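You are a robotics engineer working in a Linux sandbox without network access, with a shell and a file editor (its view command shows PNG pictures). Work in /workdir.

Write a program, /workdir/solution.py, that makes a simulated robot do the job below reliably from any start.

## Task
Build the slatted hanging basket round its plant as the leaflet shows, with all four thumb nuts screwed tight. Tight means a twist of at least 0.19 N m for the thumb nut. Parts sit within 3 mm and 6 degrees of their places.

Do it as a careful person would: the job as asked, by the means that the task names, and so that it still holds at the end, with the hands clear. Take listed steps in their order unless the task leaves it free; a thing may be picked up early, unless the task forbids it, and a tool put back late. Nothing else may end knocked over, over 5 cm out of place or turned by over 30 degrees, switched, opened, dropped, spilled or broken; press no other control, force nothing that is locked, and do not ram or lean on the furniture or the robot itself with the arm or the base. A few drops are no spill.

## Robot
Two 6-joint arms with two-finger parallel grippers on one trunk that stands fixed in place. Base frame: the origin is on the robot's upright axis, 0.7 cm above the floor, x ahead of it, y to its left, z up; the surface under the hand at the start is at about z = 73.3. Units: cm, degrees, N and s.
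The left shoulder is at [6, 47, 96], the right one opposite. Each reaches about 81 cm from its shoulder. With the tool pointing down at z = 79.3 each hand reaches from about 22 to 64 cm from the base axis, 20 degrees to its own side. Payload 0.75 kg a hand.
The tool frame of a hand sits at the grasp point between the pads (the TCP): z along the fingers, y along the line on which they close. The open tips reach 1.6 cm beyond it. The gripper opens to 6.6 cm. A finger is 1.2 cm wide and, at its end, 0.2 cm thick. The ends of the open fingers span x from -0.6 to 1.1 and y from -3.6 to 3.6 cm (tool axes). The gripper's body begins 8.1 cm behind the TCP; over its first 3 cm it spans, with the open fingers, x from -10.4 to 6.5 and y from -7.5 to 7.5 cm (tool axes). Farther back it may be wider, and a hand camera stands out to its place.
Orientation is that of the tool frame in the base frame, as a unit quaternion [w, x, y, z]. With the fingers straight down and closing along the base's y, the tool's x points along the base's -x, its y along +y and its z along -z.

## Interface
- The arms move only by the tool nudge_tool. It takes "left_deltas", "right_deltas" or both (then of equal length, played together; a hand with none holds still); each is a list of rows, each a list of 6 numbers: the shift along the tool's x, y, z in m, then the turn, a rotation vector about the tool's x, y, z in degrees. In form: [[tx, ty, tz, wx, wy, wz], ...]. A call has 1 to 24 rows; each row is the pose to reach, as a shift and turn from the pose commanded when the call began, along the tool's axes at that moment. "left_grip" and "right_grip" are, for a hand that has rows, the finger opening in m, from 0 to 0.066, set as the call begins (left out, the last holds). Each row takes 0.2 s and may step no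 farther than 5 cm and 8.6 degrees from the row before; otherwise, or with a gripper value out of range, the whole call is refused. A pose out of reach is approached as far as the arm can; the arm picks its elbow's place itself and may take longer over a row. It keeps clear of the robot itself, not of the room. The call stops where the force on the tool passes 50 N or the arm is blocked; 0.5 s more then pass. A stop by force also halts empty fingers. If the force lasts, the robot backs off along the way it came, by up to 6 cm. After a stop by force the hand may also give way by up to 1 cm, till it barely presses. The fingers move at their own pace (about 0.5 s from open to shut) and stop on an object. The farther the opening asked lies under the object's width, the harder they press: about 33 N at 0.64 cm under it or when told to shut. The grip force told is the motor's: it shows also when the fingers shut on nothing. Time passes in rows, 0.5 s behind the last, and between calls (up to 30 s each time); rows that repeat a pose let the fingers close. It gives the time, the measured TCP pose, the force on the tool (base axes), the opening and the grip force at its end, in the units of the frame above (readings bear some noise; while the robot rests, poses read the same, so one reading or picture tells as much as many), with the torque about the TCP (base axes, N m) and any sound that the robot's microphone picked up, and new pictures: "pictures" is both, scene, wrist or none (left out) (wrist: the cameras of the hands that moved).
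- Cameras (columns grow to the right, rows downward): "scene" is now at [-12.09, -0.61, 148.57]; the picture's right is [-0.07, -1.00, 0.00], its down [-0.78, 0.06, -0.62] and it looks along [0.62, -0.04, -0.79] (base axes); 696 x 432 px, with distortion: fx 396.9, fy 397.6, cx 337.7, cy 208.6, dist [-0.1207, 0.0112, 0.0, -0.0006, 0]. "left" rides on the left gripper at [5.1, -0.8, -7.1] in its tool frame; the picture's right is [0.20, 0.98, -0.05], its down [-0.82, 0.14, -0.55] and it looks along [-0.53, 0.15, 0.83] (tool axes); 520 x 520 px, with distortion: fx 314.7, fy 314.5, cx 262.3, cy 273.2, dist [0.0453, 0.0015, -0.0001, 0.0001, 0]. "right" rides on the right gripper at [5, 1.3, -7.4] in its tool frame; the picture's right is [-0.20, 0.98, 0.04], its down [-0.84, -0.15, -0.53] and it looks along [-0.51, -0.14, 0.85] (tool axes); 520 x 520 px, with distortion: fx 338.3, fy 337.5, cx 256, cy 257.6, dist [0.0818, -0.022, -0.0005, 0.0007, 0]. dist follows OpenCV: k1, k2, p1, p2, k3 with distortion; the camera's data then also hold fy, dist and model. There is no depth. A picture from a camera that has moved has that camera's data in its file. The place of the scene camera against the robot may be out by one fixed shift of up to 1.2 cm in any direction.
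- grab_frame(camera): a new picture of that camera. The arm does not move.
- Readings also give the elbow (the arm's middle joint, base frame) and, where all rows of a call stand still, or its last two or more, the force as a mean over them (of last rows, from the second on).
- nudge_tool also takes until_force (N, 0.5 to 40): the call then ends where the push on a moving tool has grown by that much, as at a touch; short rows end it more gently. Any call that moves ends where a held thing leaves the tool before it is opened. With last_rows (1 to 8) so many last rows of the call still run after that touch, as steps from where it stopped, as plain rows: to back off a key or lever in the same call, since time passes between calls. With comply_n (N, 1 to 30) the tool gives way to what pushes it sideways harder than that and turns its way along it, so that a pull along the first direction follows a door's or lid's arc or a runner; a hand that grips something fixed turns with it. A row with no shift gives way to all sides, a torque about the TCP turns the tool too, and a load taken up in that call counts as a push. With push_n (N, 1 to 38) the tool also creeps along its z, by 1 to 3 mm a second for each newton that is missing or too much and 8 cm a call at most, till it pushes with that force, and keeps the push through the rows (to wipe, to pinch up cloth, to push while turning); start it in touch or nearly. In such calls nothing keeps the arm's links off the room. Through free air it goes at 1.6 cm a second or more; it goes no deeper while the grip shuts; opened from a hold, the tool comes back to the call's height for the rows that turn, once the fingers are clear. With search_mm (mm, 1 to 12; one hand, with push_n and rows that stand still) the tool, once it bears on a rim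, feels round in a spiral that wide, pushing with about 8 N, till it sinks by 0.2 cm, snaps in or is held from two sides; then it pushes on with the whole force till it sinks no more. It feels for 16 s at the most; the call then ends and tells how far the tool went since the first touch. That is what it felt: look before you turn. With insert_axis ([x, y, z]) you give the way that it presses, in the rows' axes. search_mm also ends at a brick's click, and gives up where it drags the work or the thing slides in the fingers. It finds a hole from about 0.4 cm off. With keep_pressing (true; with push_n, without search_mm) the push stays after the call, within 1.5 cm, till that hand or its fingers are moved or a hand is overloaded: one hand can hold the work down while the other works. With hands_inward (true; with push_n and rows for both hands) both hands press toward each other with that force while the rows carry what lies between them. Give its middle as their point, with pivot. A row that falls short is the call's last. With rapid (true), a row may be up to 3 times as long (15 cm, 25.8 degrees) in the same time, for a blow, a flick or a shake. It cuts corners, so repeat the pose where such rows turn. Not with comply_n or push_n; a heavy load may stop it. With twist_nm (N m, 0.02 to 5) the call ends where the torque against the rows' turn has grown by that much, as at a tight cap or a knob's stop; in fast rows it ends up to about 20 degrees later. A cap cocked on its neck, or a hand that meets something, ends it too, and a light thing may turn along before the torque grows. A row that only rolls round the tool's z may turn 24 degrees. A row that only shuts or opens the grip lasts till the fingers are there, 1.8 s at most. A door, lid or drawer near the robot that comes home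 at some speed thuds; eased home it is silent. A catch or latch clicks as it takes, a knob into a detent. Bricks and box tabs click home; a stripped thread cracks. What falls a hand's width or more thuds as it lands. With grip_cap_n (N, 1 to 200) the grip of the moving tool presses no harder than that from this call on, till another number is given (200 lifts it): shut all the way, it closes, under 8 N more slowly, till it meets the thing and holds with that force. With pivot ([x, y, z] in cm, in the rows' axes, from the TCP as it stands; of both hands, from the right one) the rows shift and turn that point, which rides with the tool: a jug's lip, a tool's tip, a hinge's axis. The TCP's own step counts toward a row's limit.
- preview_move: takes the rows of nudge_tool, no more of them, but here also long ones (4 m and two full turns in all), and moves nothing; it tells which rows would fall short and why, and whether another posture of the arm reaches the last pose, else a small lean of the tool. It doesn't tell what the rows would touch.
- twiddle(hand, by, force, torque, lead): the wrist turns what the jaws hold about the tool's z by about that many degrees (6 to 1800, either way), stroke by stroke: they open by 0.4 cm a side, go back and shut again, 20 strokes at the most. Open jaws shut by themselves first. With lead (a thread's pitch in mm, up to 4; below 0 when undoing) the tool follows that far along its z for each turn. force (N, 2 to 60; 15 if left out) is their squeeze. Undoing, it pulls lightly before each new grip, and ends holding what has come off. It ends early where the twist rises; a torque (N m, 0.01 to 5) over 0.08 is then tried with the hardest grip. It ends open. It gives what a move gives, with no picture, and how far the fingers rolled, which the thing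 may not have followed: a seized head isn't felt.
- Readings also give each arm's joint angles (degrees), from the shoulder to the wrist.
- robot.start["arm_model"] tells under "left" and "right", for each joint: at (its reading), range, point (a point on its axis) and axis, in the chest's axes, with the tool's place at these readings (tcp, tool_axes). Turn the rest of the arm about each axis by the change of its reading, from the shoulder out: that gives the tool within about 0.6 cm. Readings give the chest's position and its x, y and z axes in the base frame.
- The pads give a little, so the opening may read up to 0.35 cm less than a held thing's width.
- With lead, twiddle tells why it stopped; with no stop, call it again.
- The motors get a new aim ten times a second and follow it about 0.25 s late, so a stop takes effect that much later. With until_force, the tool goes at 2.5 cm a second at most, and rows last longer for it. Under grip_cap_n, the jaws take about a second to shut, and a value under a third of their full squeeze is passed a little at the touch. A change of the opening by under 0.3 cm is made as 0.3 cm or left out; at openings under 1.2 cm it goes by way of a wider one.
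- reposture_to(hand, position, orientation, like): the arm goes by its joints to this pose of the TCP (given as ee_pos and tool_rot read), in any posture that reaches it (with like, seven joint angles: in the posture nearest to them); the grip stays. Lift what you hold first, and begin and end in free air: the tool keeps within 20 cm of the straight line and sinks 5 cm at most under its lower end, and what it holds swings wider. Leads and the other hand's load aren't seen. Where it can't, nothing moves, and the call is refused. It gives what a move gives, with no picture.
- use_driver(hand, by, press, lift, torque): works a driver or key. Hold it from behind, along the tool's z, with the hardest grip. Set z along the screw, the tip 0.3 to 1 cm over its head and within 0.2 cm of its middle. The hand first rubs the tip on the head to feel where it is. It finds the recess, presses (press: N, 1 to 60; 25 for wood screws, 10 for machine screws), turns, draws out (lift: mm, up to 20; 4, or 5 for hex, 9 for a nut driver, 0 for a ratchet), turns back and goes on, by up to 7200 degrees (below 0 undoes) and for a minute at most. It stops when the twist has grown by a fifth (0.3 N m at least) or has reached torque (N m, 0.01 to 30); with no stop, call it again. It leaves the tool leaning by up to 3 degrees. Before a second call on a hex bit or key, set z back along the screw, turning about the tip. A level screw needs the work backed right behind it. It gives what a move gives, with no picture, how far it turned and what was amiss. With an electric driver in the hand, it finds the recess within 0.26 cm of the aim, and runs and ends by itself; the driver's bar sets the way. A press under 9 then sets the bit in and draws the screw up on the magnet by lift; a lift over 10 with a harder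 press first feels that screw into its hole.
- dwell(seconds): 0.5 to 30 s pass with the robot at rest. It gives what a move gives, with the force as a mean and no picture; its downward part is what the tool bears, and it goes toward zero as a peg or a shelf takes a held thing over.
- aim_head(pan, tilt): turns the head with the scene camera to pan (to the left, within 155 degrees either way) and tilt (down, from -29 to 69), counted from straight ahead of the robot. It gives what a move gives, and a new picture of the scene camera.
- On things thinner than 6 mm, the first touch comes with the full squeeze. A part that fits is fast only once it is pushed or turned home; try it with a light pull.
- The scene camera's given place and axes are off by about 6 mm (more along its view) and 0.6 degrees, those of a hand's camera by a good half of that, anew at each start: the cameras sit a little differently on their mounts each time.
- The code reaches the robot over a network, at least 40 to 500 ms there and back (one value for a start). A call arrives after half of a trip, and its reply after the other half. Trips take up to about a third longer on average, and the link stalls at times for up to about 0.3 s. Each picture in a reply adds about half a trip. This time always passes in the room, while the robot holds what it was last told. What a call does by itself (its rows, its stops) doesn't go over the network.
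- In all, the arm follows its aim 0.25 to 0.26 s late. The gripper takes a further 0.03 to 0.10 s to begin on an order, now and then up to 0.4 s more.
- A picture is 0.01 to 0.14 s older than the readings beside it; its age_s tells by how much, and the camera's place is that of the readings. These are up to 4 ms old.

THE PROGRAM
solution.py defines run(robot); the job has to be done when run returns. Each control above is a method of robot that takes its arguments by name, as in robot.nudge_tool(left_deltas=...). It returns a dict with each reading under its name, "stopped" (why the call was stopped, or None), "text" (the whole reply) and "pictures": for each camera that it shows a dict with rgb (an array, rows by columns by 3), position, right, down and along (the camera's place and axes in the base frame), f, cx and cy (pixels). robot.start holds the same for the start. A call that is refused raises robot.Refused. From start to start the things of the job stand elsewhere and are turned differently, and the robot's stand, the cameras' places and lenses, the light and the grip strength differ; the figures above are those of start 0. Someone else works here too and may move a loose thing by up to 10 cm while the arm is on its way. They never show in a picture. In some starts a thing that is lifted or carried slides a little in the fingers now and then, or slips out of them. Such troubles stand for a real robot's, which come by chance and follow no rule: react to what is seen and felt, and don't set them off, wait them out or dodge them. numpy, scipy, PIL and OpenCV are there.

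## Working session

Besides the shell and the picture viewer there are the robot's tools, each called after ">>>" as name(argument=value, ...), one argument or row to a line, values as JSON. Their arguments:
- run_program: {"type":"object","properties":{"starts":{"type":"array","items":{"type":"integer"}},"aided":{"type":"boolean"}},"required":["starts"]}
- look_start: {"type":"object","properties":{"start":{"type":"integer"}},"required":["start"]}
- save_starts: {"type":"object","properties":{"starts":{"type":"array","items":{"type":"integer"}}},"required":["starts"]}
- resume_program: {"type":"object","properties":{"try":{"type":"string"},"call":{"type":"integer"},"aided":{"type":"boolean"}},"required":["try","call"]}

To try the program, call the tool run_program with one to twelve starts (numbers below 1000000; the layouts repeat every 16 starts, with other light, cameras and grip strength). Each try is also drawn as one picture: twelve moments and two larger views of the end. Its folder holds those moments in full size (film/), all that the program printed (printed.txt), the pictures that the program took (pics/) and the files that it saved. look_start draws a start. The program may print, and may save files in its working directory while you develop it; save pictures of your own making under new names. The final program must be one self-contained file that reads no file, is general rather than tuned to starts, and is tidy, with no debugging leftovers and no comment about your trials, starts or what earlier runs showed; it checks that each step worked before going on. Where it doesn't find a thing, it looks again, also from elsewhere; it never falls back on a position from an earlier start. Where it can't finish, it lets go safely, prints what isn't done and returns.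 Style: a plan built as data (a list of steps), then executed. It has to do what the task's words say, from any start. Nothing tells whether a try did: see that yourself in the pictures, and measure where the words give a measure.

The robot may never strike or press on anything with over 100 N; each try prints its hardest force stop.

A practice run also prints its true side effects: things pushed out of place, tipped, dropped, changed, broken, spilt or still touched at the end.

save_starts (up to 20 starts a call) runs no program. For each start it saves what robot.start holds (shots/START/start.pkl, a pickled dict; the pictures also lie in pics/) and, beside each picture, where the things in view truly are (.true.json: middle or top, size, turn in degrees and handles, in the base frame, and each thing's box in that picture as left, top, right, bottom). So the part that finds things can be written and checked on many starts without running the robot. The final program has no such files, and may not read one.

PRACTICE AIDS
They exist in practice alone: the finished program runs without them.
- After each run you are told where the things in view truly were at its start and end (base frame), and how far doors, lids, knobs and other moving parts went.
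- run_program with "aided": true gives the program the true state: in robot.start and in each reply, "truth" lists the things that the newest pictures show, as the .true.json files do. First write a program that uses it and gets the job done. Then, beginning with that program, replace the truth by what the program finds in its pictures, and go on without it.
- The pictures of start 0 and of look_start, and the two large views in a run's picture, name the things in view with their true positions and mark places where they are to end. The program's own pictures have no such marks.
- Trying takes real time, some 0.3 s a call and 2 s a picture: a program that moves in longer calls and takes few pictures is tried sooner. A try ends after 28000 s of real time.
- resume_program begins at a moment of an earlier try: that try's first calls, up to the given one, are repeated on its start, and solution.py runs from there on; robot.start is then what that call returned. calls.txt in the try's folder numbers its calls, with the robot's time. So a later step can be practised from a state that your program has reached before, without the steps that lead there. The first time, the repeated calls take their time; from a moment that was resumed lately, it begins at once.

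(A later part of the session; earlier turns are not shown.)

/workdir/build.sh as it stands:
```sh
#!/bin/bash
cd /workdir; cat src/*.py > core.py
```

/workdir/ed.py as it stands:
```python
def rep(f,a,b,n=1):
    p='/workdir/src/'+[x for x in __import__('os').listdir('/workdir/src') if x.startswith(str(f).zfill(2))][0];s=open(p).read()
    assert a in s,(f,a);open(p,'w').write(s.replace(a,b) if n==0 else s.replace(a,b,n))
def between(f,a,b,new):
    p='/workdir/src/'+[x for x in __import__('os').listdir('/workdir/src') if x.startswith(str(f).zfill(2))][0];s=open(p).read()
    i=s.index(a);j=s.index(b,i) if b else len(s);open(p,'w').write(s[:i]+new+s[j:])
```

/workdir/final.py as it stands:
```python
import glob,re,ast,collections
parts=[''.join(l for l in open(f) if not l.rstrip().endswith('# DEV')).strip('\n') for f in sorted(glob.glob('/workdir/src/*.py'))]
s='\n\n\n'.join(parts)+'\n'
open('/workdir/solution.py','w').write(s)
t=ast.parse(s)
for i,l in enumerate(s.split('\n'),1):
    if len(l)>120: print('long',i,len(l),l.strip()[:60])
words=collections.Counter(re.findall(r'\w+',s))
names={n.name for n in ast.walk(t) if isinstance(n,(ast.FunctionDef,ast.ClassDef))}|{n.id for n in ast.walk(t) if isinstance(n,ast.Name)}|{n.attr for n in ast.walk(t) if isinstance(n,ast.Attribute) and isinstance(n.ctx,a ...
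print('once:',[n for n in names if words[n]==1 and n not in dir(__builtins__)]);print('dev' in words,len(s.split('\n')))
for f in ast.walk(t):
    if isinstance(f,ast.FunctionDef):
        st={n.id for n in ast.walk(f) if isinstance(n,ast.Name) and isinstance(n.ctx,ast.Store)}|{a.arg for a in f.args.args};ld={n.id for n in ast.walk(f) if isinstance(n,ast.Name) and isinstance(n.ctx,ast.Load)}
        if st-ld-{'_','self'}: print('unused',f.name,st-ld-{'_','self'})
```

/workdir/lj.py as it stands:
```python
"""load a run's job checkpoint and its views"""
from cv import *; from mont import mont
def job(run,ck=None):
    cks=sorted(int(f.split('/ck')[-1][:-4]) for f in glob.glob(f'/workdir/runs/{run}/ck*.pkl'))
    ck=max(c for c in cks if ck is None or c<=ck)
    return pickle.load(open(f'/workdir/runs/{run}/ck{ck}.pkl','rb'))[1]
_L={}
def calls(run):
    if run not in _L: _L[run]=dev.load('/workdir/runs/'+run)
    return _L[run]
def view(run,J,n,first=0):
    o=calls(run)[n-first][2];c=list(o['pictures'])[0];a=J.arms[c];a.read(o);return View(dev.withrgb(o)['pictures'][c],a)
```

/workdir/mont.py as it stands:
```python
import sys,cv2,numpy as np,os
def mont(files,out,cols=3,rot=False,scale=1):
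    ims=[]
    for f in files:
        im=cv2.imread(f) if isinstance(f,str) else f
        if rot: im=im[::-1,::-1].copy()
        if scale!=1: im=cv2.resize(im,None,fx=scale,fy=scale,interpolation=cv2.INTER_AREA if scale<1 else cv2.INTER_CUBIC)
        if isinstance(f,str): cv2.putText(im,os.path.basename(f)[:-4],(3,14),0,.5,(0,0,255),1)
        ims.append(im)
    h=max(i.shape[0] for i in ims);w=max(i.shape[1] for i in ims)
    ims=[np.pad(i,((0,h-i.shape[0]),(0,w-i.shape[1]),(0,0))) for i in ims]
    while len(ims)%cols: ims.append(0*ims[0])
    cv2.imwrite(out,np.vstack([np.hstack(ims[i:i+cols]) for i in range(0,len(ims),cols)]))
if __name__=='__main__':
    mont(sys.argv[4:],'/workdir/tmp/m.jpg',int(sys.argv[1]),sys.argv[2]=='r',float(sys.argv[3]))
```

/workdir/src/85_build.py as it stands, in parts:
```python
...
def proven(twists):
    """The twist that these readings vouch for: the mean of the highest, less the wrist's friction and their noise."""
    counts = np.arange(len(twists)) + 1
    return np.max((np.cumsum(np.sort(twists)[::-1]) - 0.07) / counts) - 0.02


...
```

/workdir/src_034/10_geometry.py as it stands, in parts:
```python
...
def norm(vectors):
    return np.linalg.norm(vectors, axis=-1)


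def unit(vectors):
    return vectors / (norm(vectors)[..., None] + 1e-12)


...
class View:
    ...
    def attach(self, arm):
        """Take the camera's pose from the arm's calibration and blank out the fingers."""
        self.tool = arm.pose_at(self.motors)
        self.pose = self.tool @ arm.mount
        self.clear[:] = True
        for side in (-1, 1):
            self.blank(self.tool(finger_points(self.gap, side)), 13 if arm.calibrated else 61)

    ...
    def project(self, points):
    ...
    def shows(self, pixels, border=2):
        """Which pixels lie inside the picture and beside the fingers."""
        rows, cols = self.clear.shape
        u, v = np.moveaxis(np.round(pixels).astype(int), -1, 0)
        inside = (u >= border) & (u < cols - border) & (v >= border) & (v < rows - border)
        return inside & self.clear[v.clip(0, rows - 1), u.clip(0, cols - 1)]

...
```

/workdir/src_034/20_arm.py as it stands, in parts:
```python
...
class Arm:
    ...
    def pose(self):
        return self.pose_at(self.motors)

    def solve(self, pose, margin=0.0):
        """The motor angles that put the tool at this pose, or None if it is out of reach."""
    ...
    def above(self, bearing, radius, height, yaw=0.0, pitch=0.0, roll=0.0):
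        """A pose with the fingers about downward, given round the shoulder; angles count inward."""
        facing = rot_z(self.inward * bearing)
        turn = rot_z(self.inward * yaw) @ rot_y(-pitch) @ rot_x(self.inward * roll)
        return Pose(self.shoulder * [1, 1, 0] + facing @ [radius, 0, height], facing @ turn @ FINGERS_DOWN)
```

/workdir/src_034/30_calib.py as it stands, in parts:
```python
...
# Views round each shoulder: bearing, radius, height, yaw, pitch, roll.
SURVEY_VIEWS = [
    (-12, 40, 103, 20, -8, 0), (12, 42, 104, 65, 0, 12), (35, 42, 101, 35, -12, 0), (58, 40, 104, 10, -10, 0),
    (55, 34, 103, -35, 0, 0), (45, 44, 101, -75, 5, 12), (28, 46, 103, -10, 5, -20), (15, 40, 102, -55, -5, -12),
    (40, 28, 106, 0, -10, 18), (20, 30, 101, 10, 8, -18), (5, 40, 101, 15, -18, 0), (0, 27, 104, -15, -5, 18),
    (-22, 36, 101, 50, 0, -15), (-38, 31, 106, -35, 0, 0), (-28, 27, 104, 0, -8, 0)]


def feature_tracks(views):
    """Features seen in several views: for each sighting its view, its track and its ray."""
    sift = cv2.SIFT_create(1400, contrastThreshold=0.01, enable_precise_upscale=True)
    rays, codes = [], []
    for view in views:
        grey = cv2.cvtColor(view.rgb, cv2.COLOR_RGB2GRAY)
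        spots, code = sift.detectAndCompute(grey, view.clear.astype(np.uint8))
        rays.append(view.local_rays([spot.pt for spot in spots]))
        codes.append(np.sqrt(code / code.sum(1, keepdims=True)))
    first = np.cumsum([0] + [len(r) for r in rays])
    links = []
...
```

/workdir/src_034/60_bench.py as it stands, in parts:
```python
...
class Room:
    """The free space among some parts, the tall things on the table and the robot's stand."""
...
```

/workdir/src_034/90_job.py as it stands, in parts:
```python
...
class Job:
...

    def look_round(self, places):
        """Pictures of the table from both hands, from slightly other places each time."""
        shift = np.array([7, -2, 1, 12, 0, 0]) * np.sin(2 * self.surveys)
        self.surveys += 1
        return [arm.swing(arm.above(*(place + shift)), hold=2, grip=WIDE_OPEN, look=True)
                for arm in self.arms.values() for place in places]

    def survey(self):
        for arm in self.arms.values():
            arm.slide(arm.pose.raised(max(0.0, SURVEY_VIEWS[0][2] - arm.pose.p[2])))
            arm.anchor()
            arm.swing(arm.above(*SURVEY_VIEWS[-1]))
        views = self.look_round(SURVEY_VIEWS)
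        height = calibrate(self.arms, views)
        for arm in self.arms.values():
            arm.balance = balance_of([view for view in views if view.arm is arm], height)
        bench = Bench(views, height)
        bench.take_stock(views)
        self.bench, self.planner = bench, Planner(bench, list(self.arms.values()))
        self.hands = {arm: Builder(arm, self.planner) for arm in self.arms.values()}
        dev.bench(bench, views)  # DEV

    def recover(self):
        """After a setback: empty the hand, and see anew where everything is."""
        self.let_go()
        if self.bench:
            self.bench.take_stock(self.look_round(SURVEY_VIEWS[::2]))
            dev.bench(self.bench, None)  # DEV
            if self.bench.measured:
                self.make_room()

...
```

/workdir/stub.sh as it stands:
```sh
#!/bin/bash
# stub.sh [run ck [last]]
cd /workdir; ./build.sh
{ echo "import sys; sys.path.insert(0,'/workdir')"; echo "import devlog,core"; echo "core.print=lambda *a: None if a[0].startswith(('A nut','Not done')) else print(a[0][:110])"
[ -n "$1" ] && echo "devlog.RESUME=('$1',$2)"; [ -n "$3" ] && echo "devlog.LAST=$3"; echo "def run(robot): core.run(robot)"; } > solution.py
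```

```bash
cd /workdir && cat > t33.py <<'E'
from lj import *
import copy
J=job('034_start112',36);B=J.bench;C=calls('034_start112')
base={}
for n in range(1,37):
    if C[n][2]['pictures']: v=view('034_start112',J,n);base[v.side]=v
def cover(places,k=0):
    shift=np.array([7,-2,1,12,0,0])*np.sin(2*k);cnt=np.zeros(B.points.shape[:2]);room=Room(B,[])
    for a in J.arms.values():
        for p in places:
            m=a.solve(a.above(*(p+shift)),margin=2)
            if m is None: print('unreachable',a.side,p,k);continue
            v=copy.deepcopy(base[a.side]);v.motors=m;v.attach(a);P=B.points;s=unit(P-v.pose.p)
            cnt+=v.shows(v.project(P))&(s[...,2]<-.45)&(s@v.pose.R[:,2]>.3)
    im=cv2.applyColorMap((np.minimum(cnt,5)*50).astype(np.uint8),cv2.COLORMAP_JET);im[cnt==0]=0
    im[np.abs(B.points[...,0]-20)<.2]=255;im[np.abs(np.abs(B.points[...,1])-47)<.2]=255
    for y in(47,-47): im[np.abs(norm(B.points[...,:2]-[6,y])-75)<.2]=255
    return im[::-1,::-1].copy()
if __name__=='__main__':
    S=SURVEY_VIEWS
    N=S[:2]+[(14,38,103,135,0,0),(40,42,103,125,0,0)]+S[2:13]+[(-30,36,104,-130,0,0),(-5,39,104,-125,0,0)]+S[13:]
    mont([cover(S),cover(S[::2],1),cover(N),cover(N[::2],1),cover(N[::2],2),cover(N[1::2],2)],'tmp/m.jpg',2)
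E
python t33.py
```

```text
(no output)
```

View /workdir/tmp/m.jpg

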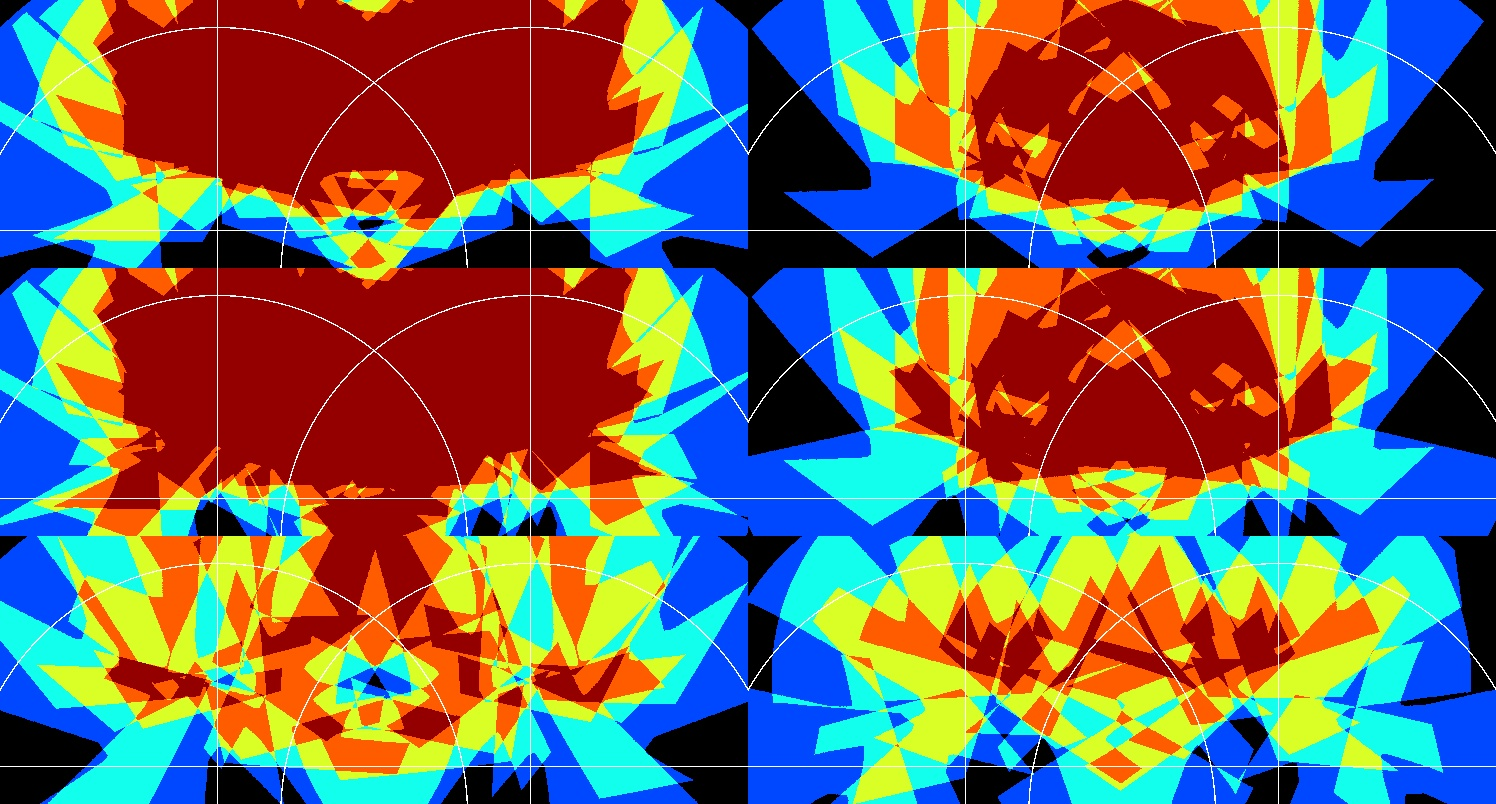

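```bash
cd /workdir && cat > t34.py <<'E'
from t33 import *
import itertools
P=np.stack(np.meshgrid(np.arange(20.5,70,1.5),np.arange(-85,86,2.),[B.height]),-1).reshape(-1,3)
def cov(p):
    c=0
    for a in J.arms.values():
        if any(a.solve(a.above(*(np.array(p)+np.array([7,-2,1,12,0,0])*s)),margin=6) is None for s in(-1,0,1)): return None
        v=base[a.side];v.motors=a.solve(a.above(*p));v.attach(a);s=unit(P-v.pose.p)
        c=c+(v.shows(v.project(P),20)&(s[...,2]<-.5)&(s@v.pose.R[:,2]>.3))*1
    return c
def cov0(p):
    c=0
    for a in J.arms.values():
        v=base[a.side];v.motors=a.solve(a.above(*p));v.attach(a);s=unit(P-v.pose.p)
        c=c+(v.shows(v.project(P),20)&(s[...,2]<-.5)&(s@v.pose.R[:,2]>.3))*1
    return c
tot=sum(cov0(p) for p in SURVEY_VIEWS)
K={p:cov(p) for p in itertools.product((-40,-30,-20,-10,0,10,20,30,40),(26,30,34),(102,),(-135,-115,-95,-75,75,95,115,135),(0,-12),(0,))}
K={p:c for p,c in K.items() if c is not None};N=[]
for k in range(4):
    p=min(K,key=lambda p:(0.35**(tot+K[p])).sum());tot=tot+K[p];print(p,np.bincount(tot)[:4]);N.append(p)
S=SURVEY_VIEWS+N[:3]
mont([cover(S),cover(S,1),cover(S,2),cover(SURVEY_VIEWS+N)],'tmp/m.jpg',2)
E
python t34.py
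```

```text
(40, 34, 102, -115, -12, 0) [  6  78 189 442]
(-30, 26, 102, 135, -12, 0) [  0   8 125 377]
(30, 26, 102, -95, -12, 0) [  0   6  20 172]
(-10, 26, 102, 135, -12, 0) [ 0  0  4 83]
```

View /workdir/tmp/m.jpg

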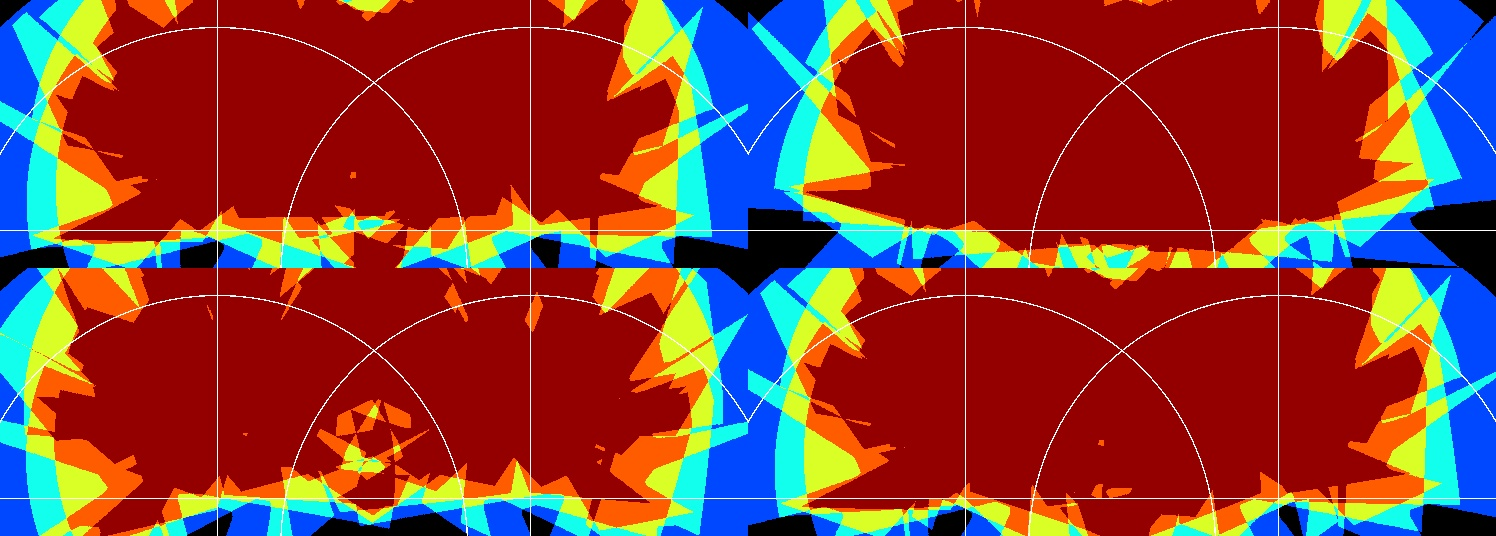

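```bash
cd /workdir && python - <<'E'
from ed import *
between(30,"SURVEY_VIEWS = [","\n\ndef feature_tracks","""SURVEY_VIEWS = [
    (-12, 40, 103, 20, -8, 0), (12, 42, 104, 65, 0, 12), (35, 42, 101, 35, -12, 0), (58, 40, 104, 10, -10, 0),
    (55, 34, 103, -35, 0, 0), (30, 27, 102, -95, -12, 0), (40, 34, 102, -115, -12, 0), (45, 44, 101, -75, 5, 12),
    (28, 46, 103, -10, 5, -20), (15, 40, 102, -55, -5, -12), (40, 28, 106, 0, -10, 18), (20, 30, 101, 10, 8, -18),
    (5, 40, 101, 15, -18, 0), (0, 27, 104, -15, -5, 18), (-10, 27, 102, 130, -12, 0), (-30, 27, 102, 130, -12, 0),
    (-22, 36, 101, 50, 0, -15), (-38, 31, 106, -35, 0, 0), (-28, 27, 104, 0, -8, 0)]
""")
rep(90,"def look_round(self, places):","def look_round(self):")
rep(90,"for place in places]","for place in SURVEY_VIEWS]")
rep(90,"self.look_round(SURVEY_VIEWS)","self.look_round()")
rep(90,"self.look_round(SURVEY_VIEWS[::2])","self.look_round()")
E
grep -B2 -A8 "isn't on its rod" runs/034_start85/log.txt | cut -c1-150; python mont.py 4 n 0.8 runs/034_start112/d/0391_look.jpg runs/034_start117/d/0208_look.jpg runs/034_start120/d/0209_look.jpg runs/034_start121/d/0142_look.jpg runs/034_start124/d/0097_look.jpg runs/034_start131/d/0221_look.jpg runs/034_start85/d/0040_look.jpg runs/034_start85/d/0893_nut.jpg
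```

```text
[893] basket 0.54 [-0.04 -0.22  0.08] [-0.01  0.05 -0.13]
[893] nut nut share 0.37 [0.01 0.02 0.32] [0. 0. 0.]
[893] !!! SETBACK Setback("a nut isn't on its rod")
[912] find basket 1 0.75 [ 0.64 -0.03 -0.06] 1.18
[912] bench 73.57 0.99 pbbbbbbbbwwwwssnnfnn
[912] MOVE right nut 0 [62.06 -9.52 73.5 ] to [ 50.4  -43.6   73.57] 0.0 1.0 1.0
[914] look nut share 0.93 [-0.07 -0.15  0.01] [0. 0. 0.] z 73.52
[915] look nut share 0.95 [-0.02 -0.02  0.03] [0. 0. 0.] z 73.54
[920] at grasp [-0.23  0.01  0.23] [ 4.   2.3 -1.3]
[921] gap 2.41 2.43
[926] lower 0.0 [0.1  0.02 0.18] [-2.4  1.2  0.9]
```

View /workdir/tmp/m.jpg

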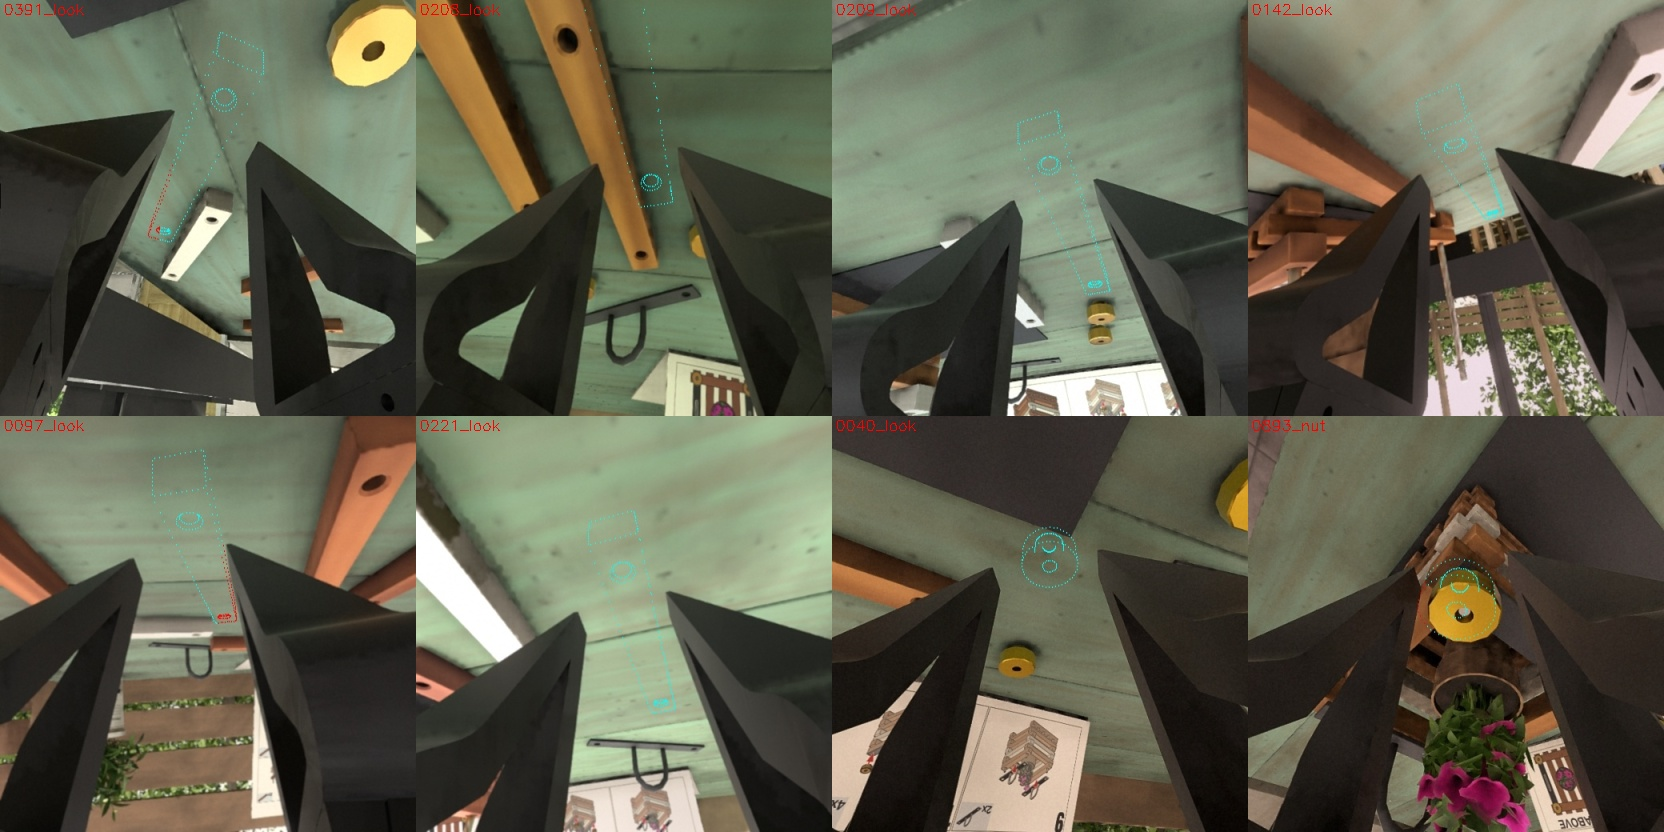

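```bash
cd /workdir && python final.py && ./stub.sh && cat solution.py && python -c "
import core
print([round(core.proven(t),3) for t in [(0,),(0,.3),(0,.26,.26),(0,.22,.23,.24,.22),(0,.39)]])" && rm -rf runs/00[78]_* runs/01[234]_start{5,30} && df -h /workdir | tail -1
```

```text
once: ['__call__', '__matmul__']
False 2038
unused set_plant {'drop'}
import sys; sys.path.insert(0,'/workdir')
import devlog,core
core.print=lambda *a: None if a[0].startswith(('A nut','Not done')) else print(a[0][:110])
def run(robot): core.run(robot)
[np.float64(-0.09), np.float64(0.21), np.float64(0.205), np.float64(0.19), np.float64(0.3)]
/dev/vda        252G   28G   54G  35% /
```

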